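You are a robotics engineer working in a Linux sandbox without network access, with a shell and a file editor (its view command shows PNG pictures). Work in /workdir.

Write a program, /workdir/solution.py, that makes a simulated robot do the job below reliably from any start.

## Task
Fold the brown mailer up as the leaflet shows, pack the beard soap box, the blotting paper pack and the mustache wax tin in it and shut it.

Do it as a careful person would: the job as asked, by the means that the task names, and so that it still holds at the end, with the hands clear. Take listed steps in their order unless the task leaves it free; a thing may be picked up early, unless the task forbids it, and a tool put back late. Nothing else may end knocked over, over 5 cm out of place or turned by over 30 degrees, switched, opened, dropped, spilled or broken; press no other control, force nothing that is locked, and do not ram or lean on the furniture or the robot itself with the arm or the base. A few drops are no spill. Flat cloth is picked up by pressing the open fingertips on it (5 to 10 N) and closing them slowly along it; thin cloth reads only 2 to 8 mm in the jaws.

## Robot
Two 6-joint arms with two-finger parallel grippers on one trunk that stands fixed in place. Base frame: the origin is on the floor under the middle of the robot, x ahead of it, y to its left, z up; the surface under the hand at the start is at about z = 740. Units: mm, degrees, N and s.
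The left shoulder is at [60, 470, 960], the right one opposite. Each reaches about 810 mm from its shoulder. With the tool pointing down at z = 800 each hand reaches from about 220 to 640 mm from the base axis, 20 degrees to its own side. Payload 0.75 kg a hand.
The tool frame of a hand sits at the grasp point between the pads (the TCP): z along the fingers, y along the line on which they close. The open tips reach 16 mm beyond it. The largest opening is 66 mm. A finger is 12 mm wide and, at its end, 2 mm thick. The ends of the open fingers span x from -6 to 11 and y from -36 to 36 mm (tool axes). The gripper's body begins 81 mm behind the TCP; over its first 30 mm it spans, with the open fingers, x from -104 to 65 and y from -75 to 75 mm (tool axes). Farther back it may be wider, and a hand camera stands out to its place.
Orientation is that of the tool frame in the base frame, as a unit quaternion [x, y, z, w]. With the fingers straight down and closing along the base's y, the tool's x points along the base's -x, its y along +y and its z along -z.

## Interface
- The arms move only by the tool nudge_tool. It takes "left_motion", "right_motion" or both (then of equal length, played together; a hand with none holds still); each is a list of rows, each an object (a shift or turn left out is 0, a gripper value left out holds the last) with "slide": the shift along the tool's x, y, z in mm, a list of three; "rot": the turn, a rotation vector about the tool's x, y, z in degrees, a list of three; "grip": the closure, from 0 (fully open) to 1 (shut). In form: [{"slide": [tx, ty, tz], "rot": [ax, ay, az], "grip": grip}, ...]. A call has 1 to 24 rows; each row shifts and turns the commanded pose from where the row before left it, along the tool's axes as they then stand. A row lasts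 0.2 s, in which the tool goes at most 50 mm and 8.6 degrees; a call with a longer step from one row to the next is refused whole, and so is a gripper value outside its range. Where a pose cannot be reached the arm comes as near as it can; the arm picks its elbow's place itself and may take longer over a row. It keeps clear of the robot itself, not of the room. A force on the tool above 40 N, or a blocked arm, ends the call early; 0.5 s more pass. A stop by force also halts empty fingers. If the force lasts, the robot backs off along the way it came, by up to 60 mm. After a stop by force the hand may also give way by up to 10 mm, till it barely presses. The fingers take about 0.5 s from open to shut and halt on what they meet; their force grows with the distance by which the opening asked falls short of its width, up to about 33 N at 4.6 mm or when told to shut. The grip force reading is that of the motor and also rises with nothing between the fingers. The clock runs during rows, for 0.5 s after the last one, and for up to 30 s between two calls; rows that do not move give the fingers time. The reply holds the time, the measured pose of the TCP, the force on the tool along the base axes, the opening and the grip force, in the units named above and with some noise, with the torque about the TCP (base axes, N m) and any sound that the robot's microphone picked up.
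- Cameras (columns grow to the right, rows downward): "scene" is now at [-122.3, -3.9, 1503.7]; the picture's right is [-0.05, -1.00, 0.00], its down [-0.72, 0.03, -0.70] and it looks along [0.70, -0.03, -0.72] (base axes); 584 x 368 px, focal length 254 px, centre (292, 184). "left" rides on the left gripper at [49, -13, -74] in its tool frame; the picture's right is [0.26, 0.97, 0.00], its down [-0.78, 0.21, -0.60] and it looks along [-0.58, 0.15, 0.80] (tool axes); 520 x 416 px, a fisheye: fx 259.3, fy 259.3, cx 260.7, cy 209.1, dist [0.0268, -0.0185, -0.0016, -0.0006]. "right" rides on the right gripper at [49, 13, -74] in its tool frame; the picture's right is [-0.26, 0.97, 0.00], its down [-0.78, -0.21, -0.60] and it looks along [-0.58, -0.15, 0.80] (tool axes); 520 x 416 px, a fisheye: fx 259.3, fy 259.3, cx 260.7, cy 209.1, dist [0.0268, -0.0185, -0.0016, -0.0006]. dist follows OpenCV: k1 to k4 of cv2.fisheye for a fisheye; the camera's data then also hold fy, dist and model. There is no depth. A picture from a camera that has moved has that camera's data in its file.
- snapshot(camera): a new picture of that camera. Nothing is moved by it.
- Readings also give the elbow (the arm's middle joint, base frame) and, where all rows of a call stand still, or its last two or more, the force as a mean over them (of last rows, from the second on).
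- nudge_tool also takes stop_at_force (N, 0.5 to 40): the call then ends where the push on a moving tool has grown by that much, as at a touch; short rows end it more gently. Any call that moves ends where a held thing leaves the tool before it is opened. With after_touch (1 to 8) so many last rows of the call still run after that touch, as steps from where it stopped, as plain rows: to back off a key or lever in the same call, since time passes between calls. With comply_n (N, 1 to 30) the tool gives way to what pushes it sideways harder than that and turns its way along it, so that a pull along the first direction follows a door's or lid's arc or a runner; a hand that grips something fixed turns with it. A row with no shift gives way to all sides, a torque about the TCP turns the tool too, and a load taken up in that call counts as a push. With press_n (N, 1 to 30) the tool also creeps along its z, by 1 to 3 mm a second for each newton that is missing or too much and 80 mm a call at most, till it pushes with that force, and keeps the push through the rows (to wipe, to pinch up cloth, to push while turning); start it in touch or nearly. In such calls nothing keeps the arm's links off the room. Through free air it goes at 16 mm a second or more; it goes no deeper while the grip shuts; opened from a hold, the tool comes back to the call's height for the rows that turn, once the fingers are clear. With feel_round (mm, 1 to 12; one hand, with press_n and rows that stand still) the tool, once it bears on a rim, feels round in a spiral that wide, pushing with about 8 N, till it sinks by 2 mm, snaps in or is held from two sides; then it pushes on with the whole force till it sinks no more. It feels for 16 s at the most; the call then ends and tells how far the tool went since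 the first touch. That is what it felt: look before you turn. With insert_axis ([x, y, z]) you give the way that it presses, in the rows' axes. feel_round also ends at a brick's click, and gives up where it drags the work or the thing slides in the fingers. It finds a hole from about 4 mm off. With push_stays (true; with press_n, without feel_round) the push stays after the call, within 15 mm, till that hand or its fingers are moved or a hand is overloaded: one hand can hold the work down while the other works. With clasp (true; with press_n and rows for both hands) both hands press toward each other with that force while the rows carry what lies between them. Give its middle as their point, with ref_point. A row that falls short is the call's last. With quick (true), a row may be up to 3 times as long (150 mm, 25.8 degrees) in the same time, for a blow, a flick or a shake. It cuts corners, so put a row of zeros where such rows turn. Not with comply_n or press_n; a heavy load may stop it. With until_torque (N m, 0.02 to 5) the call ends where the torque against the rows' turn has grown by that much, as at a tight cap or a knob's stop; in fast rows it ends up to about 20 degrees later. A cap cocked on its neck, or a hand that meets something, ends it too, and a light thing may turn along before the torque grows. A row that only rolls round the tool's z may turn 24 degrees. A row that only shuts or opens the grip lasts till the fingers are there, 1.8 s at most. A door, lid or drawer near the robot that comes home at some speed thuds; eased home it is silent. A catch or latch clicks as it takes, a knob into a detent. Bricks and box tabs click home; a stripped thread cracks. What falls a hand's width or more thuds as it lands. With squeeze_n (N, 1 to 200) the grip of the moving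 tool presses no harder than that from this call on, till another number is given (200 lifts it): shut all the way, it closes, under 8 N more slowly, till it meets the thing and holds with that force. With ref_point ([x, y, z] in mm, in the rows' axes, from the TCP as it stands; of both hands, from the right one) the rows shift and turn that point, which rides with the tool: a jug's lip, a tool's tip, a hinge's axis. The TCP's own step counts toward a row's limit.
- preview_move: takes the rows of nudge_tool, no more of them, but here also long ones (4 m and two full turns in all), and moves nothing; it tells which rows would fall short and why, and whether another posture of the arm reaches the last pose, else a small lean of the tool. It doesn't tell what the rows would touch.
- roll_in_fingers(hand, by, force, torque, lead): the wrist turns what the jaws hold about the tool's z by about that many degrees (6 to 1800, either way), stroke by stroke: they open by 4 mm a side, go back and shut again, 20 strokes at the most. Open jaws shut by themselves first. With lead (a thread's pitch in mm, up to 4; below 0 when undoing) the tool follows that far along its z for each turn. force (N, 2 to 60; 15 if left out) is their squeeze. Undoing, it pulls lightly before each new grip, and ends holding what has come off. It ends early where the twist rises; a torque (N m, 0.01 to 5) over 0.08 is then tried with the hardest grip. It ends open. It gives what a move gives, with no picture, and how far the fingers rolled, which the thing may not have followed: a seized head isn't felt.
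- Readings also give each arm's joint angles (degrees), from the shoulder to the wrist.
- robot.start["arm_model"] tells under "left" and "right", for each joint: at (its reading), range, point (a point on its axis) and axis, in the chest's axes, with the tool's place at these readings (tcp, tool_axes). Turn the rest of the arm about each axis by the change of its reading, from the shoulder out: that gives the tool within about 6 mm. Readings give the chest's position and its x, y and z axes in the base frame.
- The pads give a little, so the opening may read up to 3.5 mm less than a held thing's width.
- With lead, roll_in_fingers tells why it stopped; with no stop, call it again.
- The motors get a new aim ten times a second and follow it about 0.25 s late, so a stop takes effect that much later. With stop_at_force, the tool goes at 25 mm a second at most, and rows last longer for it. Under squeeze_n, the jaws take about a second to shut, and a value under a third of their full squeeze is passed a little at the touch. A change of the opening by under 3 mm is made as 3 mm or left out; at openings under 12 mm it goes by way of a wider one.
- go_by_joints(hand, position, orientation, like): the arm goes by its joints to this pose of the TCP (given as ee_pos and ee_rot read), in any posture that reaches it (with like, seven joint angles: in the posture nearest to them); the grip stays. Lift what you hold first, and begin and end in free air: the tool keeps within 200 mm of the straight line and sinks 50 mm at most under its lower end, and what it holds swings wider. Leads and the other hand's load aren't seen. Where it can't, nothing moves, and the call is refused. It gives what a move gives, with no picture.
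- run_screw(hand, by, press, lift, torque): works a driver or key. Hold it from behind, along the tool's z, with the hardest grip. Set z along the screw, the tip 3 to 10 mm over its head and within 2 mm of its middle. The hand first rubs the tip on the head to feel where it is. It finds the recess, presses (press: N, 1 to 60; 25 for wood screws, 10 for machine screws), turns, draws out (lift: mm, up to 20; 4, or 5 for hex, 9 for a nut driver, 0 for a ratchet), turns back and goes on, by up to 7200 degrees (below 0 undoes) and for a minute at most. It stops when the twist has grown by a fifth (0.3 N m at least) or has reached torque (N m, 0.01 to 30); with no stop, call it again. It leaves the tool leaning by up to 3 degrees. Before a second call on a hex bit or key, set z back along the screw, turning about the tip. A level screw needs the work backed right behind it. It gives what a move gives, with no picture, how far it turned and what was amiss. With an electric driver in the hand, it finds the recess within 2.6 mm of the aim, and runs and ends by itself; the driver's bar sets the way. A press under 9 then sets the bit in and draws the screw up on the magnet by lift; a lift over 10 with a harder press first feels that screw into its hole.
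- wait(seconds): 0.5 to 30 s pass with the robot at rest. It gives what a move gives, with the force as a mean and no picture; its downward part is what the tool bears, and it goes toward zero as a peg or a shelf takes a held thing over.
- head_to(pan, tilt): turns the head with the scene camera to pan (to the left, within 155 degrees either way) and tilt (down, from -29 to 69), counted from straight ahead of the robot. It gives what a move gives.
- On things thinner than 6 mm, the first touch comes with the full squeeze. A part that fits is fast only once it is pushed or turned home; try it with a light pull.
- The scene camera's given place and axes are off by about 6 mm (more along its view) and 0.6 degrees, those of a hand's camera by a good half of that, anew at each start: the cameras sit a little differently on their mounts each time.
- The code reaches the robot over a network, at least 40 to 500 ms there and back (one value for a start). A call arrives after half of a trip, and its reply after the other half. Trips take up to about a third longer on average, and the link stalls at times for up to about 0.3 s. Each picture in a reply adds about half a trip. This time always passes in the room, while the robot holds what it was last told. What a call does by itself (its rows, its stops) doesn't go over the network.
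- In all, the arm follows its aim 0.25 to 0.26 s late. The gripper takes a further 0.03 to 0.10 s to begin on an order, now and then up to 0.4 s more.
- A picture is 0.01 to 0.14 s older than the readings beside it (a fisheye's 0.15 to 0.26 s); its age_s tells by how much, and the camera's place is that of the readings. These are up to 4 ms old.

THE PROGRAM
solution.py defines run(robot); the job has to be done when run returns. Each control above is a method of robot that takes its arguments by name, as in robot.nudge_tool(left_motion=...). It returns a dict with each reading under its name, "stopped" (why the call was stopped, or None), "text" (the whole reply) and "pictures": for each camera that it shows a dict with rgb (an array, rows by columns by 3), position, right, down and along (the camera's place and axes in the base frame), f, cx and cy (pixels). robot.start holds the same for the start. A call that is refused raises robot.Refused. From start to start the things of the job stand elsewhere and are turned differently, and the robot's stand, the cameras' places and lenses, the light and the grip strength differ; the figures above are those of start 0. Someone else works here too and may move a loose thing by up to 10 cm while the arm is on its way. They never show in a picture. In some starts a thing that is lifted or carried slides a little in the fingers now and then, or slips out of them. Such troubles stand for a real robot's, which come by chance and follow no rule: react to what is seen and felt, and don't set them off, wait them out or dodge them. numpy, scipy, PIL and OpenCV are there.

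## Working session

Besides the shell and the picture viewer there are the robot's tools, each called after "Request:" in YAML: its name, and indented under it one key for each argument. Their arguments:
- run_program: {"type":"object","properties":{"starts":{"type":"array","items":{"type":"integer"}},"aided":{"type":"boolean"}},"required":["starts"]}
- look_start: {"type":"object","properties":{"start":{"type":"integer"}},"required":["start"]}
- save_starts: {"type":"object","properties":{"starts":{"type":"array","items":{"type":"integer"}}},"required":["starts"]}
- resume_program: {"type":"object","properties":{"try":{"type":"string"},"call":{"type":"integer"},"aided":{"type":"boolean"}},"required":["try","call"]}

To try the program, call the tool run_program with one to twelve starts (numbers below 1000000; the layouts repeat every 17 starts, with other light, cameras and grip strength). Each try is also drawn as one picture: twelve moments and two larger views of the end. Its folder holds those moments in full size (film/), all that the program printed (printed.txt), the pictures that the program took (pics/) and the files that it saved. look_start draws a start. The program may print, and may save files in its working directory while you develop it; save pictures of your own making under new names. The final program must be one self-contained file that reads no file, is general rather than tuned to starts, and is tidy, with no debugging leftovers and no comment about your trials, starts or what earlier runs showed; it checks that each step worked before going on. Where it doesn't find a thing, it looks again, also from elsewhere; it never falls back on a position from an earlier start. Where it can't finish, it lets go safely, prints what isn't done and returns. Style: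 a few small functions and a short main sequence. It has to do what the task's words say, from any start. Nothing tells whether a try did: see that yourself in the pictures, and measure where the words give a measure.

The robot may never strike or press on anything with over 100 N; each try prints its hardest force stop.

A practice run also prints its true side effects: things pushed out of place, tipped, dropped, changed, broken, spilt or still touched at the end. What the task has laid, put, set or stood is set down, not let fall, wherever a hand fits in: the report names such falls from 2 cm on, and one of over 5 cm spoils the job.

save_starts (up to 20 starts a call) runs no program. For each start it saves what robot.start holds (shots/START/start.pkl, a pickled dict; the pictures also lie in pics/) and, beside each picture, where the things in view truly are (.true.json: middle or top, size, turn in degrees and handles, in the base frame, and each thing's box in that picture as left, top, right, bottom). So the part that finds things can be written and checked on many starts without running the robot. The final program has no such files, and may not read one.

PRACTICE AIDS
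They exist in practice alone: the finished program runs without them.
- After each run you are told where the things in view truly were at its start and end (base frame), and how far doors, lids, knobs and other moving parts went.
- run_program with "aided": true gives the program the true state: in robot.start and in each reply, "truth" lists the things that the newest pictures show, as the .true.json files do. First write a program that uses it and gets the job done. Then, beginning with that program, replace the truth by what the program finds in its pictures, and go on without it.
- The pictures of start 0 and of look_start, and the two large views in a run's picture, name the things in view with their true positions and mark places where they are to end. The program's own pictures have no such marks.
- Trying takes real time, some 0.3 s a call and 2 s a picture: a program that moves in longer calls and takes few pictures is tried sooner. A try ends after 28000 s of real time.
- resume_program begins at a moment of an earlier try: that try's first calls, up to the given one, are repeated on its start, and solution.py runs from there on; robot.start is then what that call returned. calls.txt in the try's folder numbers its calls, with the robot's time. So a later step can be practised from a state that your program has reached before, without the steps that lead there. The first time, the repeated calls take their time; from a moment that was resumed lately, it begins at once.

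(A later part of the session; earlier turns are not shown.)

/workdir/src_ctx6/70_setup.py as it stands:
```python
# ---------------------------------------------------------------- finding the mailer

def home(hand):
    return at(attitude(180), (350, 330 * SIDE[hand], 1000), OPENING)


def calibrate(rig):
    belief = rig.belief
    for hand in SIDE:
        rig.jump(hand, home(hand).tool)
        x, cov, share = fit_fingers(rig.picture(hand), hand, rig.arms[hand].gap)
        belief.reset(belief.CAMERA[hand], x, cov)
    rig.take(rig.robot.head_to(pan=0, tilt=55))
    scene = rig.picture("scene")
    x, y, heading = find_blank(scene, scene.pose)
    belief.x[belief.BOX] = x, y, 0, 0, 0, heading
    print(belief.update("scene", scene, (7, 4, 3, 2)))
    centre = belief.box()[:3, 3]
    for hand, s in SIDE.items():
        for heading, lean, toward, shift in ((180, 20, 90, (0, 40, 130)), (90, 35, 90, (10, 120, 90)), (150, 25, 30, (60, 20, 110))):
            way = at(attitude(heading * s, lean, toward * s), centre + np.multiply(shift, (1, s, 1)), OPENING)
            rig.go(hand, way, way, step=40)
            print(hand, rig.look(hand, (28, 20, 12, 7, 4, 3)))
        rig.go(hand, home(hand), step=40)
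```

```bash
cd /workdir && cat src/85_pack.py src/88_main.py src/70_setup.py
```

```text
# ---------------------------------------------------------------- picking and placing

SLOT = {SOAP: 49, TIN: -49, PAPER: 0}
GRASP_HEIGHT, TILT = 5.0, 15.0
HAND_BOXES = np.array([[(-14, -46, -15), (16, 46, 17)], [(-29, -62, -72), (31, 62, -15)], [(-116, -78, -230), (71, 78, -68)]])


def look_for(rig, camera, name):
    picture = rig.picture(camera)
    thing = find_thing(picture, rig.belief.camera(camera, picture), name)
    report(rig, camera, name, thing)
    return thing


def locate(rig, name):
    """Look for a thing from the head, then from each hand over several parts of the table."""
    thing = look_for(rig, "scene", name)
    for x, y in ((380, 400), (480, 260), (340, 200)):
        for hand, s in SIDE.items():
            if thing is None:
                rig.swing(hand, at(attitude(180), (x, y * s, 1000), OPENING))
                thing = look_for(rig, hand, name) or look_for(rig, "scene", name)
                rig.swing(hand, post(hand))
    if thing is None:
        raise Unfinished(f"the {name} is nowhere to be seen")
    return thing


def bearing(hand, point):
    x, y = (point - shoulder(hand))[:2]
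    return np.degrees(np.arctan2(y, x))


def grasp_way(thing, heading, tilt, gap=OPENING):
    return at(attitude(heading, tilt, heading + 180), thing.place + GRASP_HEIGHT * UP, gap)


def choose_grasp(rig, thing, tilts):
    """The hand, heading and tilt that reach a thing across its width with the most room."""
    poses = fold(rig.belief.angles())
    card = np.concatenate([apply(rig.belief.box() @ poses[n], EDGE_POINT[EDGE_PANEL == k]) for k, n in enumerate(NAMES)])
    ledge = [(175, y, 825) for y in range(-600, 600, 10)]
    obstacles = np.concatenate([card[card[:, 2] > TABLE + 6], ledge])
    headings = range(0, 360, 15) if thing.name == TIN else (thing.heading, thing.heading + 180)
    options = []
    for hand in SIDE:
        for heading in headings:
            for tilt in tilts:
                ways = [grasp_way(thing, heading, tilt).shifted(z * UP) for z in (0, 35, 70, 120)]
                inside = [apply(inv(way.tool), obstacles)[:, None] for way in ways]
                if all(room(hand, way.tool) > 0 for way in ways[:3]) and not any(
                        np.all((p > HAND_BOXES[:, 0]) & (p < HAND_BOXES[:, 1]), 2).any() for p in inside):
                    twist = (SIDE[hand] * (heading - bearing(hand, thing.place))) % 360
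                    score = min(room(hand, ways[0].tool), 8) - abs(tilt - TILT) - abs(twist - 70) / 20 + SIDE[hand] * thing.place[1] / 10
                    options.append((score, hand, heading, tilt))
    if not options:
        raise Unfinished(f"no hand gets at the {thing.name}")
    return max(options)[1:]


def pick(rig, thing, hand, heading, tilt):
    """Hover, look again and take hold. Returns the thing as it lay and the heading of the hand, or None."""
    arm = rig.arms[hand]
    rig.hands[hand].swing(grasp_way(thing, heading, tilt).shifted(150 * UP))
    for height in (70, 35):
        rig.go(hand, grasp_way(thing, heading, tilt).shifted(height * UP), step=25)
        seen = look_for(rig, hand, thing.name)
        turned = 0 if seen is None or thing.name == TIN else (seen.heading - heading + 90) % 180 - 90
        if seen is None or np.linalg.norm(seen.place - thing.place) > 30 or abs(turned) > 20:
            raise Unfinished(f"the {thing.name} is not where it was")
        thing, heading = seen, heading + turned
    way = grasp_way(thing, heading, tilt)
    rig.go(hand, way.shifted(8 * UP), step=10)
    rig.settle(hand, 1.5)
    rig.go(hand, way, step=5)
    rig.grip(hand, 0)
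    rig.carrying = True
    rig.go(hand, arm.way.shifted(30 * UP), step=10)
    check_hold(arm, thing)
    return thing, heading


def check_hold(arm, thing):
    if abs(arm.gap - thing.size[1] + 1) > 6:
        raise Unfinished(f"the {thing.name} is not in the fingers")


def carry(rig, hand, start, end, point, tilt):
    """Move a held thing level to a point, and there turn the hand to a heading the way that the wrist can go."""
    origin = apply(rig.arms[hand].way.tool, TIP)
    first, last = (start - bearing(hand, origin)) % 360, (end - bearing(hand, point)) % 360
    stages = [(place, first) for place in np.linspace(origin, point, 4)[1:]]
    stages += [(point, twist) for twist in np.linspace(first, last, 2 + int(abs(last - first) / 20))[1:]]
    headings = [bearing(hand, place) + twist for place, twist in stages]
    rig.go(hand, *[at(attitude(h, tilt, h + 180), place) for h, (place, _) in zip(headings, stages)])


def set_down(rig, hand, way, thing):
    """Lower a held thing until it stands, and let go."""
    arm = rig.arms[hand]
    rig.go(hand, way.shifted(12 * UP), step=10)
    rig.settle(hand, 1.5)
    check_hold(arm, thing)
    rig.feel(hand, way.shifted(8 * UP), 3.0, reach=20, step=1.2)
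    say('down', thing.name, arm.tip() - apply(way.tool, TIP), arm.gap, arm.force)
    rig.go(hand, arm.way.shifted(1 * UP))
    rig.carrying = False
    rig.grip(hand, thing.size[1] + 6)
    rig.go(hand, arm.way.shifted(-25 * arm.way.tool[:3, 2]), step=6)


def put_in(rig, hand, thing, heading):
    """Carry a held thing over the side wall and set it in its place, the hand leaning away from the wall."""
    hand, slot = rig.hands[hand], SLOT[thing.name] * SIDE[hand]
    lean = 16 * np.sign(slot)
    stance = 0, np.hypot(TILT, lean), np.degrees(np.arctan2(-lean, -TILT))
    level, gate = GRASP_HEIGHT + CARD / 2, apply(rig.belief.box(), (-40, 310 * hand.side, 35))
    carry(rig, hand.name, heading, rig.belief.place()[2], gate, TILT)
    over = [hand.way(np.array([-6, v, z]), (0, TILT, 180)) for v, z in ((175, 35), (150, 85), (slot - 1.5 * lean, 85))]
    hand.go(*over, step=20)
    check_hold(hand.arm, thing)
    rig.look(hand.name)
    hand.go(hand.way(np.array([0, slot - lean, 60]), stance))
    set_down(rig, hand.name, hand.way(np.array([2, slot, level]), stance), thing)
    hand.go(hand.way(np.array([-6, slot - 1.5 * lean, 90]), stance, hand.arm.way.gap))
    hand.leave((-15, 60, 80))


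def prying_hand(rig):
    return "left" if rig.belief.place()[2] < 0 else "right"


def out_of_the_way(rig, place):
    """Whether a thing there is clear of the hands' work and of the blank on its way to the bench."""
    stages = np.linspace(rig.belief.place(), ASLANT[prying_hand(rig)], 6)
    swept = np.concatenate([apply(box_at(stage), EDGE_POINT) for stage in stages])
    return abs(place[1]) > 335 and np.linalg.norm((swept - place)[:, :2], axis=1).min() > 50


def park(rig, thing, others):
    """Set a thing down beside the work, turned so that it is easy to take again."""
    hand, heading, tilt = choose_grasp(rig, thing, (15, 5, 25, 35, -15, -25, -35))
    thing, heading = pick(rig, thing, hand, heading, tilt)
    places = [np.array([x, y * SIDE[hand], TABLE]) for x in range(300, 541, 20) for y in range(365, 486, 30)]
    place = min(places, key=lambda p: np.linalg.norm(p - thing.place) + 1000 * (not out_of_the_way(rig, p))
                + 10 * sum(max(0, 100 - np.linalg.norm(p - other.place)) for other in others))
    twist = (SIDE[hand] * (heading - bearing(hand, thing.place))) % 360
    end = bearing(hand, place) + SIDE[hand] * np.clip(twist, 50, 310)
    carry(rig, hand, heading, end, place + 35 * UP, tilt)
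    set_down(rig, hand, at(attitude(end, tilt, end + 180), place + GRASP_HEIGHT * UP), thing)
    rig.hands[hand].leave((0, 0, 110))


def in_the_way(rig):
    things = [locate(rig, name) for name in SIZE]
    return [t for t in things if not out_of_the_way(rig, t.place)], things


def clear_bench(rig):
    near, things = in_the_way(rig)
    for thing in near:
        park(rig, thing, [t for t in things if t is not thing])
        things = [locate(rig, name) if name == thing.name else t for name, t in zip(SIZE, things)]


def pack(rig, name):
    thing = locate(rig, name)
    hand, heading, tilt = choose_grasp(rig, thing, [TILT])
    put_in(rig, hand, *pick(rig, thing, hand, heading, tilt))


# ---------------------------------------------------------------- the job

def withdraw(rig):
    """Both hands let go and stand back, the one that holds the mailer last."""
    rig.carrying = False
    for hand in sorted(rig.hands.values(), key=lambda hand: hand.way_out is not None):
        if hand.busy:
            hand.leave()


def achieve(rig, aim, step, done, tries=3):
    """Do a step and look, until it shows to be done."""
    if skip(rig, aim): return
    for _ in range(tries):
        try:
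            step()
        except Unfinished as trouble:
            print(f"{aim}: {trouble}")
        withdraw(rig)
        survey(rig)
        mark(rig, aim, '')
        if done():
            return
    raise Unfinished(f"could not {aim}")


def folded(rig, least, *hinges):
    return lambda: all(rig.belief.angles()[name] > least for name in hinges)


def bring_to(rig, place):
    achieve(rig, f"bring the blank to {place[0]}", lambda: drag(rig, place), lambda: rig.belief.near(place, 12, 5), 4)


def fold_up(rig):
    left, right = rig.hands.values()
    prier = prying_hand(rig)
    bring_to(rig, ASLANT[prier])
    achieve(rig, "lift the lid", lambda: break_back(rig.hands[prier], rig.hands[OTHER[prier]]), folded(rig, 15, "back"))
    bring_to(rig, BENCH)
    achieve(rig, "raise the front wall", lambda: fold_front(left, right), folded(rig, 80, "front"))
    achieve(rig, "raise the back wall", lambda: fold_back(left, right), folded(rig, 80, "back"))
    for hand, holder in ((right, left), (left, right)):
        achieve(rig, f"fold in the {hand.name} ears", lambda: fold_ears(hand, holder),
                folded(rig, 65, f"{hand.name} front ear", f"{hand.name} back ear"))
    for hand, holder in ((left, right), (right, left)):
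        achieve(rig, f"roll the {hand.name} wall", lambda: fold_side(hand, holder), folded(rig, 60, f"{hand.name} top"), 1)
        achieve(rig, f"seat the {hand.name} wall", lambda: seat_side(hand), folded(rig, 84, f"{hand.name} top"), 2)


def shut(rig):
    left, right = rig.hands.values()
    achieve(rig, "fold the tuck flap", lambda: fold_tuck(left, right), folded(rig, 50, "tuck"))
    for hand, holder in ((left, right), (right, left)):
        achieve(rig, f"fold the {hand.name} wing", lambda: fold_wing(hand, holder), folded(rig, 85, f"{hand.name} wing"))
    achieve(rig, "shut the lid", lambda: shut_lid(left, right), folded(rig, 85, "lid"), 1)


def job(rig):
    if not skip(rig, 'cal'):
        calibrate(rig)
        for hand in SIDE:
            rig.swing(hand, post(hand))
        mark(rig, 'cal')
    achieve(rig, "clear the bench", lambda: clear_bench(rig), lambda: not in_the_way(rig)[0], 5)
    fold_up(rig)
    for name in SOAP, TIN, PAPER:
        achieve(rig, f"pack the {name}", lambda: pack(rig, name), lambda: packed(rig, name), 4)
    shut(rig)


# ---------------------------------------------------------------- finding the mailer

def find_mailer(rig):
    """Find the flat blank from the head, turning it if need be."""
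    belief = rig.belief
    for pan, tilt in ((0, 55), (12, 48), (-12, 62), (0, 55)):
        rig.take(rig.robot.head_to(pan=pan, tilt=tilt))
        scene = rig.picture("scene")
        place = find_blank(scene, belief.camera("scene", scene))
        if place is not None:
            belief.reset(belief.PLACE, place, (20, 20, 4))
            if belief.update("scene", scene, (7, 4, 3, 2)) > GOOD_FIT:
                return
    raise Unfinished("the mailer is nowhere to be seen")


def calibrate(rig):
    """Learn how the cameras sit and how the joints misread, from the fingers and from several views of the blank."""
    belief = rig.belief
    for hand in SIDE:
        rig.jump(hand, home(hand).tool)
        belief.reset(belief.CAMERA[hand], *fit_fingers(rig.picture(hand), hand, rig.arms[hand].gap)[:2])
    find_mailer(rig)
    views = (180, 20, 90, (0, 40, 130)), (90, 35, 90, (10, 120, 90)), (150, 25, 30, (60, 20, 110))
    for hand, s in SIDE.items():
        good = 0
        for heading, lean, toward, shift in 2 * views:
            point = belief.box()[:3, 3] + np.multiply(shift, (1, s, 1))
            way = at(attitude(heading * s, lean, toward * s), np.maximum(point, (290, -np.inf, 0)), OPENING)
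            while np.linalg.norm(apply(way.tool, (0, 0, -HAND)) - shoulder(hand)) > 570:
                way = way.shifted((-3, 10 * s, 0))
            rig.go(hand, way, way, step=40)
            if rig.look(hand, (28, 20, 12, 7, 4, 3)) > GOOD_FIT:
                good += 1
            else:
                say('view failed', hand, heading)
                rig.go(hand, home(hand), step=40)
                find_mailer(rig)
            if good == 3:
                break
        rig.go(hand, home(hand), step=40)
```

```bash
cd /workdir && cat dev/rec.py dev/build.py dev/sum.py dev/ss dev/full.py dev/lib.py
```

```text
import pickle as _pk, traceback as _tb
np.set_printoptions(precision=1,suppress=True,linewidth=170)
class Rec:
    def __init__(s,robot):
        s._r=robot; s.start=robot.start; s.Refused=robot.Refused; s.log=[]; s.n=0; s.truth={}; s._add('start',{},robot.start)
    def _add(s,m,kw,r):
        d={k:v for k,v in r.items() if k not in('pictures',)}
        d['pictures']={}
        for c,p in r.get('pictures',{}).items():
            d['pictures'][c]={k:v for k,v in p.items() if k!='rgb'}
            d['pictures'][c]['png']=cv2.imencode('.png',p['rgb'])[1].tobytes()
        s.log.append((m,kw,d)); s.last=r
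    def note(s,tag,**kw): s.log.append(('note',dict(tag=tag,call=s.n,**kw),{}))
    def __getattr__(s,m):
        f=getattr(s._r,m)
        def g(**kw):
            r=f(**kw); s.n+=1; s._add(m,kw,r)
            for l in r.get('text','').split('\n'):
                if 'click' in l or 'thud' in l or 'sound' in l or 'crack' in l: say('SOUND',l[:120])
            return r
        return g
REC=[None]
def note(tag,**kw): REC[0].note(tag,**kw)
_upd=Belief.update
def _update(s,name,picture,*a,**k):
    x0,c0=s.x.copy(),s.cov.copy(); r=_upd(s,name,picture,*a,**k); note('fit',name=name,x0=x0,cov0=c0,x=s.x.copy(),share=r,args=a,edges=s.edges); return r
Belief.update=_update
_mv=Rig.move
def _move(s,paths,*a,**k):
    try: _mv(s,paths,*a,**k)
    finally:
        for h in paths:
            A=s.arms[h]; note('moved',h=h,want=A.way.tool,tool=A.tool(),q=A.q.copy(),qd=s.belief.joints(h,A.way.tool),qc=inverse(h,A.command),heading=A.heading.copy(),trim=A.trim.copy(),force=A.way.force,ft=s.reply[h+'_ft_force'],box=s.belief.box())
Rig.move=_move
def say(*a): note('say',text=' '.join(str(x) for x in a))
def short(n): return n[13:].replace('lid wing','wing').replace('wall top','top').replace(' wall','').replace(' flap','')
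def truth(rig,cam='scene',tag=''):
    R=REC[0]; T=[]
    for c in cam.split():
        t=rig.robot.snapshot(camera=c).get('truth') or []; T+=t.get('things',t) if isinstance(t,dict) else t
    d={short(t['name']):t['now'] for t in T if 'now' in t}; b=[(*t['centre'],wrap(t['yaw']+90),t['tilt']) for t in T if t['name']=='brown mailer'][:1]
    bel=rig.belief.angles(); sh=lambda k:k.replace('left ','L').replace('right ','R').replace(' ear','E')
    note('state',label=tag,angles={**bel,**d},box=pose(rz(b[0][3]),np.add(b[0][:3],(0,0,.4))) if b else rig.belief.box(),**{h:(a.tool(),a.gap) for h,a in rig.arms.items()})
    say('T',tag,' '.join(f'{sh(k)} {d[k]:.0f}'+(f'({bel[k]:.0f})' if abs(bel[k]-d[k])>2.5 and SHOW_BELIEF else '') for k in HINGES if k in d and (abs(d[k])>1.5 or SHOW_BELIEF and abs(bel[k])>3)),'| box',*[f'{v:.0f}' for v in (b[0] if b else ())],'bel',rig.belief.x[Belief.BOX][[0,1,5]],'F',*[np.round(a.force).astype(int) for a in rig.arms.values()]); return d
SHOW_BELIEF=False
def where(rig,h,finger=0,tag=''):
    A=rig.arms[h]; B=inv(rig.belief.box())
    say(tag,h,'tip',apply(B,A.tip(finger)),'want',apply(B@A.way.tool,TIP+(0,finger*A.way.gap/2,0)),'gap',A.gap,'F',rig.reply[h+'_ft_force'],[l for l in rig.reply['text'].split('\n') if 'sound' in l or 'hear' in l])
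def checkpoint(rig,name):
    import base64
    st=dict(x=rig.belief.x,cov=rig.belief.cov,arms={h:{k:(v.__dict__ if k=='way' else v) for k,v in a.__dict__.items() if k!='belief'} for h,a in rig.arms.items()},extra={k:v for k,v in rig.__dict__.items() if k not in('robot','belief','arms','reply','seen')})
    note('checkpoint',name=name,state=_pk.dumps(st))
def restore(rig):
    st=_pk.loads(STATE); rig.belief.x,rig.belief.cov=st['x'],st['cov']; rig.__dict__.update(st['extra']); rig.reply=rig.robot.start
    for h,d in st['arms'].items():
        w=d.pop('way'); rig.arms[h].__dict__.update(d); rig.arms[h].way=Way(w['tool'],w['gap'],w['force'])
def run(robot):
    REC[0]=r=Rec(robot)
    try: main(r)
    except Exception as e: say('ERR',[f'{f.name}:{f.lineno}' for f in _tb.extract_tb(e.__traceback__)][1:],repr(e)[:200])
    finally: _pk.dump(r.log,open('log.pkl','wb'))
def now(rig,*names):
    t=rig.robot.last.get('truth') or []; d={short(x['name']):x['now'] for x in t if 'now' in x}; return [d.get(n) for n in names]
def survey(rig,*cams):
    """stand-in: hinge angles from the truth, the pose from the pictures"""
    names=('scene',*cams); P=[]; d={}
    for c in names:
        r=rig.robot.snapshot(camera=c); P.append(Picture(r['pictures'][c])); d.update({short(t['name']):t['now'] for t in r['truth'] if 'now' in t})
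        b=[t for t in r['truth'] if t['name']=='brown mailer']
        if b: box=b[0]
    note('survey',angles=dict(d),prior=rig.belief.angles(),box=box,x=rig.belief.x.copy(),cov=rig.belief.cov.copy(),names=names)
    rig.belief.expect(d,0.3)
    if np.hypot(*(rig.belief.x[Belief.BOX][:2]-box['centre'][:2]))>8: rig.belief.x[Belief.BOX][:2]=box['centre'][:2]; rig.belief.x[53]=wrap(box['yaw']+90); say('JUMPED')
    say('shares',*[round(rig.belief.update(c,p,(7,4,3,2) if c=='scene' else (12,7,4,3)),2) for c,p in zip(names,P)])
def watch(hand,holder):
    w=hand.arm.way; B=inv(hand.rig.belief.box()); want=apply(B@w.tool,TIP)*hand.mirror
    say(*['-' if a is None else f'{a:.0f}' for a in now(hand.rig,*WATCH)],'| want',want.round().astype(int),'off',hand.tip()-want,'gap',round(hand.arm.gap),'F',(hand.arm.force*hand.mirror).round().astype(int),holder.arm.force.round().astype(int))
def true_things(rig): return {t['name']:t for t in (rig.robot.last.get('truth') or []) if t['name'] in SIZE}
def report(rig,camera,name,thing):
    t=true_things(rig).get(name)
    if thing is None: say('see',camera,name[:5],None)
    elif t and VERBOSE: say('see',camera,name[:5],'err',thing.place[:2]-t['centre'][:2],round((thing.heading-t['yaw']+90)%180-90)*(name!=TIN),'miss',round(thing.miss,1),'!'*(thing.size!=SIZE[name]))
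def things(rig):
    b=[t for t in rig.robot.last.get('truth') or [] if t['name']=='brown mailer']; B=inv(pose(rz(b[0]['yaw']+90),b[0]['centre']) if b else rig.belief.box())
    say('things',*[f"{n[:5]} {apply(B,t['centre']).round()} yaw {(t['yaw']+np.degrees(np.arctan2(B[1,0],B[0,0]))+90)%180-90:.0f} tilt {t['tilt']}" for n,t in true_things(rig).items()])
VERBOSE=True

# ---- context 7
WATCH=[]
def print(*a): say('PRINT',*a)
_skipping=[None]
def skip(rig,aim):
    if _skipping[0] is None: _skipping[0]=RESUME is not None
    if _skipping[0]:
        if aim==RESUME: _skipping[0]=False
        return True
    if aim==globals().get('STOP'): raise KeyError('stop')
    return False
TRUTH={}
def mark(rig,label,cam='scene'):
    if cam: rig.robot.snapshot(camera=cam)
    for t in rig.robot.last.get('truth') or []: TRUTH[t['name']]=t
    d={short(n):t['now'] for n,t in TRUTH.items() if 'now' in t}; b=TRUTH.get('brown mailer'); bel=rig.belief.angles()
    box=pose(rz(b['yaw']+90),np.add(b['centre'],(0,0,.4))) if b else rig.belief.box()
    note('state',label=label,angles={**bel,**d},belief=bel,place=rig.belief.place(),box=box,clicks=rig.clicks,things={n:TRUTH[n] for n in SIZE if n in TRUTH},**{h:(a.tool(),a.gap) for h,a in rig.arms.items()})
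    say('T',label); checkpoint(rig,label)
def checkpoint(rig,name):
    st=dict(x=rig.belief.x,cov=rig.belief.cov,arms={h:{k:(v.__dict__ if k=='way' else v) for k,v in a.__dict__.items() if k!='belief'} for h,a in rig.arms.items()},
      hands={h:dict(busy=a.busy,way_out=a.way_out) for h,a in rig.hands.items()},extra={k:v for k,v in rig.__dict__.items() if k not in('robot','belief','arms','reply','seen','hands')})
    note('checkpoint',name=name,state=_pk.dumps(st))
_restore=restore
def restore(rig):
    _restore(rig)
    for h,d in _pk.loads(STATE).get('hands',{}).items(): rig.hands[h].__dict__.update(d)
def _shots(rig,names):
    P=[]
    for c in names:
        r=rig.robot.snapshot(camera=c); P.append(Picture(r['pictures'][c]))
        for t in r.get('truth') or []: TRUTH[t['name']]=t
    return P
def survey(rig):
    """stand-in: hinge angles from the truth, the pose from the pictures"""
    names=['scene']+[h for h,H in rig.hands.items() if not H.busy]; P=_shots(rig,names); B=rig.belief
    d={short(n):t['now'] for n,t in TRUTH.items() if 'now' in t and n in FRESH(rig,len(names))}; b=TRUTH['brown mailer']; true=np.array([*b['centre'][:2],wrap(b['yaw']+90)])
    note('survey',angles=dict(d),prior=B.angles(),true=true,things={n:TRUTH[n] for n in SIZE if n in TRUTH},x=B.x.copy(),cov=B.cov.copy(),names=names)
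    B.expect(d,0.3); B.loosen(5,2)
    if not hasattr(rig,'bias'): rig.bias=B.place()-true
    if not B.near(true+rig.bias,6,3): B.x[B.PLACE]=true+rig.bias
    say('shares',*[round(B.update(c,p,(7,4,3,2) if c=='scene' else (12,7,4,3)),2) for c,p in zip(names,P)],'err',B.place()-true-rig.bias)
def FRESH(rig,n): return {t['name'] for m,kw,r in rig.robot.log[-n:] for t in r.get('truth') or []}
def packed(rig,name):
    p=apply(inv(rig.belief.box()),TRUTH[name]['centre']); return abs(p[0])<55 and abs(p[1])<85
def main(robot):
    rig=Rig(robot)
    if STATE: restore(rig)
    job(rig)
"""build.py exp.py [run start checkpoint]: make solution.py for an experiment; prints what resume_program needs"""
import sys,glob,pickle
s=''.join(open(f).read() for f in sorted(glob.glob('/workdir/src/[0-8]*.py')))
s+=open('/workdir/dev/rec.py').read()+'\n'+open(sys.argv[1]).read()
if len(sys.argv)>2:
    d=glob.glob(f'/workdir/runs/{int(sys.argv[2]):03d}_start{sys.argv[3]}')[0]
    L=pickle.load(open(d+'/log.pkl','rb')); c=[kw for m,kw,r in L if m=='note' and kw['tag']=='checkpoint' and kw['name']==sys.argv[4]][int(sys.argv[5]) if len(sys.argv)>5 else -1]
    total=sum(m not in('note','start') for m,_,_ in L); lines=open(d+'/calls.txt').read().strip().split('\n'); last=int(lines[-1].split()[0])
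    s+=f'\nSTATE={c["state"]!r}\nRESUME={sys.argv[4]!r}\n'; print('resume',d,'call',c['call']+last-total)
else: s+='\nSTATE=None\nRESUME=None\n'
compile(s,'solution.py','exec'); open('/workdir/solution.py','w').write(s)
"""sum.py run [start] [-v]: the true state after each step"""
import sys,glob,pickle,numpy as np
sh=lambda k:k.replace('left ','L').replace('right ','R').replace('front ear','fe').replace('back ear','be').replace('outer','o').replace('inner','i').replace('top','t').replace('wing','w').replace('front','F').replace('back','B')
for d in sorted(glob.glob(f'/workdir/runs/{int(sys.argv[1]):03d}_start{sys.argv[2] if len(sys.argv)>2 else "*"}')):
    L=pickle.load(open(d+'/log.pkl','rb')); s=int(d.split('start')[1]); out=[]; last={}; clicks=0
    for m,kw,r in L:
        if m!='note': continue
        if kw['tag']=='state':
            a=kw['angles']; ch=' '.join(f'{sh(k)}{v:.0f}' for k,v in a.items() if abs(v-last.get(k,0))>2.5); last.update({k:v for k,v in a.items() if abs(v-last.get(k,0))>2.5})
            b=kw['box']; lab=kw['label']; w=lab.split()
            if 'pack' in lab:
                t=kw['things'].get(lab[9:]); p=np.linalg.inv(b)@[*t['centre'],1]; ch+=f' ({p[0]:.0f},{p[1]:.0f},{p[2]:.0f})'+(f" tilt{t['tilt']}" if t['tilt']>3 else '')
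            if 'bring' in lab: ch+=f' ({b[0,3]:.0f},{b[1,3]:.0f},{np.degrees(np.arctan2(b[1,0],b[0,0])):.0f})'
            if kw['clicks']>clicks: ch+=f" c{kw['clicks']-clicks}"; clicks=kw['clicks']
            out.append(f"{w[0]}: {ch}" if ch else w[0])
        if kw['tag']=='say' and kw['text'].startswith(('PRINT','ERR','view')): out.append('**'+kw['text'][:150]+'**')
    print(f'{s} (L{s%17}):',' | '.join(out))
#!/bin/bash
python3 /workdir/dev/show.py "$@" | sed 's/np.float64//g'
VERBOSE=False
import glob,pickle,json,sys,os
for _f in sorted(glob.glob('/workdir/src/[0-8]*.py')): exec(compile(open(_f).read(),_f,'exec'))
sys.path.insert(0,'/workdir/dev')
from lib0 import sheet,load,pics
def overlay(p,edges=None,camera=None,angles=None,s=2):
    im=cv2.resize(p['rgb'],None,fx=s,fy=s,interpolation=cv2.INTER_CUBIC)
    if camera is not None:
        P=Picture(p); poses=fold(angles)
        for n in NAMES:
            o=np.array(PANELS[n][3],float); o=np.vstack([np.linspace(a,b,8) for a,b in zip(o,np.roll(o,-1,0))])
            c=apply(inv(camera)@poses[n],np.c_[o,np.zeros(len(o))]); q=(P.project(c)+.5)*s-.5
            if c[:,2].min()>5: cv2.polylines(im,[(q*4).astype(np.int32)],True,(0,120,255),1,cv2.LINE_AA,2)
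    if edges is not None:
        for a,g,h in zip(edges['at'],edges['agree'],edges['hidden']):
            cv2.circle(im,tuple((((a+.5)*s-.5)*4).astype(int)),5,(0,255,0) if g else (120,120,120) if h else (255,0,0),-1,cv2.LINE_AA,2)
    return im
TRUE=np.load('/workdir/dev/true_poses.npy')
def mpose(x,y,yaw): return pose(rz(yaw),[x,y,TABLE+CARD/2])
def true_pose(st): x,y,a=TRUE[st%17]; return mpose(x,y,a+90)
def rpose(r,h): return pose(Rotation.from_quat(r[h+'_ee_rot']).as_matrix(),r[h+'_ee_pos'])
def plot(series,path='/tmp/a.png',cols=3,size=(420,300)):
    """series: list of (title,[(x,y),...])"""
    ims=[]
    for title,cs in series:
        im=np.full((size[1],size[0],3),255,np.uint8); X=np.concatenate([c[0] for c in cs]); Y=np.concatenate([c[1] for c in cs])
        x0,x1,y0,y1=X.min(),X.max()+1e-9,Y.min(),Y.max()+1e-9
        f=lambda x,y:(int(45+(x-x0)/(x1-x0)*(size[0]-60)),int(size[1]-25-(y-y0)/(y1-y0)*(size[1]-55)))
        for t in np.linspace(0,1,5):
            x,y=x0+t*(x1-x0),y0+t*(y1-y0); cv2.line(im,f(x,y0),f(x,y1),(225,225,225)); cv2.line(im,f(x0,y),f(x1,y),(225,225,225))
            cv2.putText(im,f'{x:.3g}',(f(x,y0)[0]-15,size[1]-8),0,.35,(0,0,0)); cv2.putText(im,f'{y:.3g}',(2,f(x0,y)[1]),0,.35,(0,0,0))
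        for (x,y),col in zip(cs,[(0,0,200),(200,0,0),(0,150,0),(200,120,0),(150,0,150),(0,150,150)]*3):
            pts=[f(a,b) for a,b in zip(x,y)]; cv2.polylines(im,[np.array(pts)],False,col,1,cv2.LINE_AA)
            for p in pts: cv2.circle(im,p,2,col,-1)
        ims.append(im)
    sheet(ims,path,cols,labels=[s[0] for s in series])
```

```bash
cd /workdir && cat src/40_vision.py src/50_belief.py src/55_things.py
```

```text
# ---------------------------------------------------------------- pictures

class Picture:
    """A camera picture with its lens model."""

    def __init__(self, data):
        axes = np.array([data["right"], data["down"], data["along"]]).T
        self.pose = pose(Rotation.from_matrix(axes).as_matrix(), data["position"])
        self.focal = np.array([data["f"], data.get("fy", data["f"])])
        self.centre = np.array([data["cx"], data["cy"]])
        self.dist = data.get("dist") if data.get("model") == "fisheye" else None
        self.rgb = cv2.GaussianBlur(data["rgb"].astype(np.float32), (0, 0), 0.6)
        soft = cv2.GaussianBlur(self.rgb, (0, 0), 0.8) + 4
        self.warmth = np.log(soft[..., 0] / soft[..., 2])
        self.light = soft.max(2)
        self.white = np.percentile(self.light, 90)
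        self.dark = self.light < 0.36 * self.white
        tint = np.log(soft[..., ::2] / soft[..., 1:2]) @ (1, 1j)
        self.tint = tint - np.mean(tint[self.light >= 0.98 * self.white])

    def bent(self, angle):
        return angle * np.polyval([*self.dist[::-1], 1], angle * angle)

    def project(self, points):
        """Pixels of points given in the camera's frame."""
        if self.dist is None:
            scale = 1 / np.maximum(points[..., 2], 1e-3)
        else:
            r = np.hypot(points[..., 0], points[..., 1]) + 1e-9
            scale = self.bent(np.minimum(np.arctan2(r, points[..., 2]), 1.5)) / r
        return self.centre + self.focal * points[..., :2] * scale[..., None]

    def rays(self, pixels):
        xy = (np.asarray(pixels, float) - self.centre) / self.focal
        if self.dist is None:
            return unit(np.concatenate([xy, np.ones_like(xy[..., :1])], -1))
        r = np.linalg.norm(xy, axis=-1, keepdims=True) + 1e-9
        angle = np.minimum(r, 1.4)
        for _ in range(5):
            angle = np.minimum(angle + r - self.bent(angle), 1.5)
        return np.concatenate([xy / r * np.sin(angle), np.cos(angle)], -1)

    def coloured(self, hue, strength=0.09):
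        """The pixels of a hue: a direction in the plane of log(red / green) and log(blue / green)."""
        tint = self.tint * np.exp(-1j * np.radians(hue))
        return (tint.real > strength) & (np.abs(tint.imag) < 0.5 * tint.real) & (self.light > 0.15 * self.white)

    def inside(self, pixels, margin=4):
        size = np.array(self.dark.shape[::-1])
        return np.all((pixels > margin) & (pixels < size - 1 - margin), -1)


def sample(image, pixels):
    return map_coordinates(image, [pixels[..., 1], pixels[..., 0]], order=1, mode="nearest", output=np.float32)


def profiles(image, pixels, normals, offsets, spread=1.0):
    """The image along each normal, averaged over three parallel lines."""
    line = pixels[:, None] + normals[:, None] * offsets[None, :, None]
    along = (normals[:, ::-1] * (1, -1))[:, None] * spread
    return sum(sample(image, line + k * along) for k in (-1, 0, 1)) / 3


def best_peak(score, offsets, reach):
    """The offset and height of each row's best local maximum, nearer ones preferred."""
    peak = np.zeros_like(score, bool)
    peak[:, 1:-1] = (score[:, 1:-1] >= score[:, :-2]) & (score[:, 1:-1] > score[:, 2:])
    peak &= np.abs(offsets) <= reach
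    k = np.argmax(np.where(peak, score * (1 - 0.5 * (offsets / reach) ** 2), -1), 1).clip(1, len(offsets) - 2)
    rows = np.arange(len(score))
    a, b, c = score[rows, k - 1], score[rows, k], score[rows, k + 1]
    shift = np.clip(0.5 * (c - a) / np.maximum(2 * b - a - c, 1e-9), -0.5, 0.5)
    return offsets[k] + shift * (offsets[1] - offsets[0]), np.where(peak[rows, k], b, 0)


def visible_edges(picture, camera, angles):
    """The edge samples that the camera (its pose in the mailer's frame) should see."""
    poses = fold(angles)
    to_camera = np.array([inv(camera) @ poses[n] for n in NAMES])[EDGE_PANEL]
    rot, shift = to_camera[:, :3, :3], to_camera[:, :3, 3]

    def pixels(points):
        return picture.project(np.einsum("nij,nj->ni", rot, points) + shift)

    eye = -np.einsum("nji,nj->ni", rot, shift) - EDGE_POINT
    face = np.sign(eye[:, 2:]) * UP * CARD / 2
    cut_seen = (np.sum(eye * EDGE_OUT, 1) > 0) & ~EDGE_CREASE
    points = EDGE_POINT + np.where(cut_seen[:, None], -face, face)
    at = pixels(points)
    tangent = unit(pixels(points + np.cross(UP, EDGE_OUT)) - at)
    normals = tangent[:, ::-1] * (1, -1)
    inner = pixels(EDGE_POINT + face - 2 * EDGE_OUT)
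    normals *= np.sign(np.sum(normals * (at - inner), 1))[:, None]
    own, beyond, farther = (cast(poses, camera[:3, 3], picture.rays(p) @ camera[:3, :3].T)
                            for p in (inner, at + 1.5 * normals, at + 4 * normals))
    slant = np.abs(unit(eye)[:, 2])
    seen = picture.inside(at) & (own == EDGE_PANEL) & (slant > 0.12)
    flat = np.array([abs(angles.get(n, 0)) < 12 and "top" not in n and "inner" not in n for n in NAMES])
    crease = seen & EDGE_CREASE & flat[EDGE_PANEL] & (eye[:, 2] > 0) & (slant > 0.3)
    rim = seen & ~EDGE_CREASE & (beyond == 255) & ((farther == 255) | (EDGE_PANEL == 0))
    keep = crease | rim
    width = np.linalg.norm(pixels(points + 4 * EDGE_OUT) - at, axis=1)
    return dict(panel=EDGE_PANEL[keep], point=points[keep], at=at[keep], normal=normals[keep],
                crease=crease[keep], width=width[keep])


def match_edges(picture, edges, reach):
    """Where the picture shows each edge sample: its offset along the normal, and a weight."""
    at, normals, crease = edges["at"], edges["normal"], edges["crease"]
    offsets = np.arange(-reach - 1, reach + 1.1, 0.5)

    def line(image, shift, spread=1.0):
        return profiles(image, at + normals * np.reshape(shift, (-1, 1)), normals, offsets, spread)

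    blue, green = picture.rgb[..., 2], picture.rgb[..., 1]
    inner, outer = line(picture.warmth, -3.5), line(picture.warmth, 2.0)
    clear = (line(picture.light, -4) > 0.3 * picture.white) & (line(picture.light, 2.5) > 0.36 * picture.white)
    step = (line(blue, 0.75) - line(blue, -0.75)) / picture.white * (inner - outer > 0.12) * clear
    width = np.clip(edges["width"], 2, 12)
    left, middle, right = line(green, -width, 3), (line(green, -width / 4, 3) + line(green, width / 4, 3)) / 2, line(green, width, 3)
    ridge = ((np.minimum(left, right) + (left + right) / 2) / 2 - middle) / (middle + 1)
    ridge *= (middle > 0.33 * picture.white) & (np.abs(left - right) < 0.15 * middle) & (ridge < 0.25)
    found, height = best_peak(np.where(crease[:, None], ridge, step), offsets, reach)
    weight = np.where(crease, (height > 0.03) * np.minimum(1.0, 3 / width), height > 0.04)
    return found, weight


def fit_mailer(picture, predict, mean, cov, reaches=(20, 12, 7, 4, 3)):
    """Fit the unknowns x of predict(x) -> (camera pose, hinge angles) to the mailer's edges.

    Returns x, its covariance, the edge samples and which of them agree."""
    x, prior = np.array(mean, float), np.linalg.inv(cov)
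    for reach in reaches:
        edges = visible_edges(picture, *predict(x))
        found, weight = match_edges(picture, edges, reach)

        def offsets(x):
            camera, angles = predict(x)
            poses = fold(angles)
            t = np.array([inv(camera) @ poses[n] for n in NAMES])[edges["panel"]]
            at = picture.project(np.einsum("nij,nj->ni", t[:, :3, :3], edges["point"]) + t[:, :3, 3])
            return np.sum((at - edges["at"]) * edges["normal"], 1)

        start, dx = offsets(x), np.zeros(len(x))
        slope = np.array([(offsets(x + d) - start) / 0.01 for d in np.eye(len(x)) * 0.01]).T
        for scale in np.geomspace(reach, max(reach / 5, 0.8), 6):
            miss = found - slope @ dx
            w = (weight / (1 + (miss / scale) ** 2)) ** 2 / max(2.0, scale) ** 2
            information = slope.T @ (slope * w[:, None]) + prior
            dx = np.linalg.solve(information, slope.T @ (w * found) - prior @ (x - mean))
        x = x + dx
    edges["miss"] = found - slope @ dx
    edges["agree"] = (weight > 0) & (np.abs(edges["miss"]) < 1.5)
    edges["hidden"] = sample(picture.dark.astype(np.float32), edges["at"] + 2 * edges["normal"]) > 0
    return x, np.linalg.inv(information), edges


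# ---------------------------------------------------------------- calibration and tracking

# Corners of a finger's outline: tool x, distance outward from its gripping face, tool z.
FINGER_CORNERS = np.array([[-10.92, 2.57, -10.4], [-1.52, 0.01, 16.12], [7.59, 0.14, 16.39],
                           [8.1, 1.84, 16.78], [13.12, 12.31, -7.87]])
MOUNT_SPREAD = np.array([2.5, 2.5, 3.5, 0.3, 0.3, 0.3])
GOOD_FIT = 0.45


def camera_mount(hand):
    s = SIDE[hand]
    axes = np.array([[0.256 * s, 0.9667, 0], [-0.7756, 0.2055 * s, -0.5969], [-0.577, 0.1528 * s, 0.8023]]).T
    return pose(Rotation.from_matrix(axes).as_matrix(), [48.55, -13.0 * s, -73.8])


def fit_fingers(picture, hand, gap):
    """How a hand's camera really sits on its mount, from the outline of the open fingers."""
    points, tangents = [], []
    for sign in (1, -1):
        corners = (FINGER_CORNERS + (0, gap / 2, 0)) * (1, sign, 1)
        for a, b in corners[[(0, 1), (1, 2), (3, 4)]]:
            points += list(np.linspace(0.85 * a + 0.15 * b, 0.15 * a + 0.85 * b, 8))
            tangents += [unit(b - a) * sign] * 8

    def pixels(x, shift=0):
        return picture.project(apply(inv(camera_mount(hand) @ small_pose(x)), np.array(points) + shift))

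    x, prior, red = np.zeros(6), np.diag(MOUNT_SPREAD ** -2), picture.rgb[..., 0]
    for reach in (26, 16, 10, 5, 3, 2):
        at, offsets = pixels(x), np.arange(-reach - 1, reach + 1.1, 0.5)
        normals = unit(pixels(x, tangents) - at)[:, ::-1] * (1, -1)
        step = profiles(red, at + 0.75 * normals, normals, offsets) - profiles(red, at - 0.75 * normals, normals, offsets)
        step *= profiles(picture.light, at - 3 * normals, normals, offsets) < 0.4 * picture.white
        found, height = best_peak(step / picture.white, offsets, reach)
        slope = np.array([np.sum((pixels(x + d) - at) * normals, 1) / 0.01 for d in np.eye(6) * 0.01]).T
        dx = np.zeros(6)
        for scale in np.geomspace(reach, max(reach / 4, 0.6), 5):
            w = (height > 0.06) / (1 + ((found - slope @ dx) / scale) ** 2) / max(1.0, scale) ** 2
            information = slope.T @ (slope * w[:, None]) + prior
            dx = np.linalg.solve(information, slope.T @ (w * found) - prior @ x)
        x = x + dx
    return x, np.linalg.inv(information), np.mean((height > 0.06) & (np.abs(found) < 1))


class Belief:
    """A Kalman estimate of the arms' and cameras' errors and of the mailer's pose and hinge angles."""

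    JOINTS = {"left": slice(0, 6), "right": slice(6, 12)}
    BASE = {"left": slice(12, 18), "right": slice(18, 24)}
    CAMERA = {"left": slice(24, 30), "right": slice(30, 36), "scene": slice(36, 42)}
    JITTER, BOX, PLACE = slice(42, 48), slice(48, 54), [48, 49, 53]
    HINGE = {name: 54 + k for k, name in enumerate(HINGES)}

    def __init__(self):
        self.x = np.zeros(54 + len(HINGES))
        self.cov = np.diag(np.concatenate([
            [1.0, 0.5, 0.6, 2.5, 1.2, 2.5] * 2, [3, 3, 1.5, 0.3, 0.3, 0.05] * 2, MOUNT_SPREAD, MOUNT_SPREAD,
            [5, 5, 8, 0.6, 0.6, 0.6], [1] * 6, [20, 20, 0.05, 0.02, 0.02, 4], [0.05] * len(HINGES)]) ** 2)

    def reset(self, part, mean, spread):
        """Forget what was known of a part of the state."""
        index = np.atleast_1d(np.arange(len(self.x))[part])
        self.cov[index, :] = self.cov[:, index] = 0
        self.cov[np.ix_(index, index)] = spread if np.ndim(spread) == 2 else np.diag(np.ones(len(index)) * np.square(spread))
        self.x[part] = mean

    def loosen(self, shift, degrees):
        """The mailer may have slid and turned by about so much."""
        self.cov[self.BOX, self.BOX] += np.diag(np.square([shift, shift, 0, 0, 0, degrees]))

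    def expect(self, angles, spread):
        for name, angle in angles.items():
            self.reset(self.HINGE[name], angle, spread)

    def angles(self, x=None):
        x = self.x if x is None else x
        return {name: x[k] for name, k in self.HINGE.items()}

    def place(self):
        """The mailer's x, y and heading."""
        return self.x[self.PLACE]

    def near(self, place, shift, degrees):
        x, y, heading = self.place() - place
        return np.hypot(x, y) < shift and abs(heading) < degrees

    def box(self, x=None):
        b = (self.x if x is None else x)[self.BOX]
        return pose(rz(b[5]) @ rx(b[3]) @ ry(b[4]), b[:3] + (TABLE + CARD / 2) * UP)

    def base(self, hand, x):
        return pose(None, shoulder(hand)) @ small_pose(x[self.BASE[hand]]) @ pose(None, -shoulder(hand))

    def tool(self, hand, q, x=None):
        """Where the tool truly is at these joint readings."""
        x = self.x if x is None else x
        return self.base(hand, x) @ forward(hand, q + x[self.JOINTS[hand]])

    def joints(self, hand, tool):
        """The joint readings at which the tool truly is there."""
        return inverse(hand, inv(self.base(hand, self.x)) @ tool) - self.x[self.JOINTS[hand]]

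    def camera_model(self, name, picture):
        """The camera's true pose as a function of the state."""
        if name == "scene":
            return lambda x: picture.pose @ small_pose(x[self.CAMERA[name]])
        mount = camera_mount(name)
        q = inverse(name, picture.pose @ inv(mount))
        return lambda x: self.tool(name, q, x) @ small_pose(x[self.JITTER]) @ mount @ small_pose(x[self.CAMERA[name]])

    def camera(self, name, picture):
        return self.camera_model(name, picture)(self.x)

    def update(self, name, picture, reaches):
        """Take in a picture of the mailer. Returns the share of the expected edges that it shows."""
        self.reset(self.JITTER, 0, [0.5, 0.5, 0.4, 0.12, 0.12, 0.12])
        camera = self.camera_model(name, picture)
        x, cov, edges = fit_mailer(picture, lambda x: (inv(self.box(x)) @ camera(x), self.angles(x)),
                                   self.x, self.cov, reaches)
        share = edges["agree"].sum() / ((~edges["hidden"]).sum() + 10)
        self.edges = edges
        if share > GOOD_FIT:
            self.x, self.cov = x, (cov + cov.T) / 2
        return share


def box_at(place):
    return pose(rz(place[2]), (place[0], place[1], TABLE + CARD / 2))


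def table_view(picture, camera, xs, ys, z=TABLE):
    """The pixels at which a grid of places at height z is seen."""
    grid = np.stack(np.meshgrid(xs, ys, [z], indexing="ij"), -1)[:, :, 0]
    return picture.project(apply(inv(camera), grid))


def find_blank(picture, camera):
    """The flat blank's x, y and heading, by matching its outline with the brown patch on the table."""
    cell = 4.0
    xs, ys = np.arange(-200, 900, cell), np.arange(-700, 700, cell)
    pixels = table_view(picture, camera, xs, ys)
    warmth = sample(picture.warmth, pixels)
    usable = picture.inside(pixels) & (sample(picture.light, pixels) > 0.4 * picture.white)
    usable &= ((xs > 200) & (xs < 700))[:, None]
    brown = np.abs(warmth - np.percentile(warmth[usable], 40) - 0.45) < 0.24
    evidence = np.where(usable, np.where(brown, 1, -1), 0).astype(np.float32)
    span = np.arange(-80, 81) * cell
    grid = np.stack(np.meshgrid(span, span, [0], indexing="ij"), -1)[:, :, 0]
    best = (-np.inf,)
    for heading in range(-70, 71, 2):
        shape = (panel_at(grid @ rz(heading)) != 255).astype(np.float32)
        score = cv2.matchTemplate(evidence, shape, cv2.TM_CCORR) / shape.sum()
        i, j = np.unravel_index(score.argmax(), score.shape)
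        best = max(best, (score[i, j], xs[i + 80], ys[j + 80], heading))
    return best[1:] if best[0] > 0.35 else None


# ---------------------------------------------------------------- the things to pack

SOAP, PAPER, TIN = "beard soap box", "blotting paper pack", "mustache wax tin"
SIZE = {SOAP: (66, 42, 20), PAPER: (62, 38, 18), TIN: (41, 41, 19)}
HUE = {SOAP: -130, PAPER: 22, TIN: 124}
COMPASS = np.array([rz(a)[:2, 0] for a in range(0, 360, 15)])


class Sighting:
    """A thing as it lies: the middle of its foot, the heading of its length, and its length, width and height."""

    def __init__(self, name, size, place, heading):
        self.name, self.size, self.place, self.heading = name, size, np.array(place, float), heading

    def corners(self):
        round_ = self.size[0] == self.size[1]
        foot = COMPASS if round_ else np.array([(1, 1), (1, 0), (1, -1), (-1, -1), (-1, 0), (-1, 1)])
        points = [(*(p * self.size[:2] / 2), z) for p in foot for z in (0, self.size[2])]
        return apply(pose(rz(self.heading), self.place), points)


def patches(picture, camera, name, level):
    """The patches of a thing's colour that could be it: where each lies, its pixels, and mm to a pixel there."""
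    mask = picture.coloured(HUE[name], 0.04 if picture.white > 250 else 0.09)
    mask = cv2.morphologyEx(mask.astype(np.uint8), cv2.MORPH_CLOSE, np.ones((3, 3)))
    for contour in cv2.findContours(mask, cv2.RETR_EXTERNAL, cv2.CHAIN_APPROX_NONE)[0]:
        pixels = contour[:, 0].astype(float)
        ray = camera[:3, :3] @ picture.rays(pixels.mean(0))
        distance = (level + 10 - camera[2, 3]) / min(ray[2], -1e-3)
        place, scale = camera[:3, 3] + distance * ray - 10 * UP, distance / picture.focal[0]
        if 250 < cv2.contourArea(contour) * scale ** 2 < 8000 and 130 < place[0] < 800 and abs(place[1]) < 620:
            yield place, pixels, scale


def find_thing(picture, camera, name, level=TABLE):
    """The thing's outline fitted to the patch of its colour; None unless all of it shows."""
    length, width, height = SIZE[name]
    lies = [(length, width, height)] + [(length, height, width), (width, height, length)] * (name != TIN)
    best, lowest = None, np.inf
    for place, pixels, scale in patches(picture, camera, name, level):
        extent = (pixels @ COMPASS.T).max(0) + 0.4

        def misfit(x, size):
            corners = Sighting(name, size, (x[0], x[1], level), x[2]).corners()
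            return (picture.project(apply(inv(camera), corners)) @ COMPASS.T).max(0) - extent

        for size in lies:
            headings = sorted(range(0, 180, 15), key=lambda a: np.std(misfit([*place[:2], a], size)))
            fit = least_squares(misfit, [*place[:2], headings[0]], args=(size,), x_scale=(1, 1, 3), max_nfev=12)
            miss = np.sqrt(np.mean(fit.fun ** 2)) * scale / (1.2 + scale) * (1 if size == lies[0] else 2)
            if miss < min(lowest, 1.3):
                best, lowest = Sighting(name, size, (*fit.x[:2], level), fit.x[2]), miss
                best.miss = miss
    return best
```

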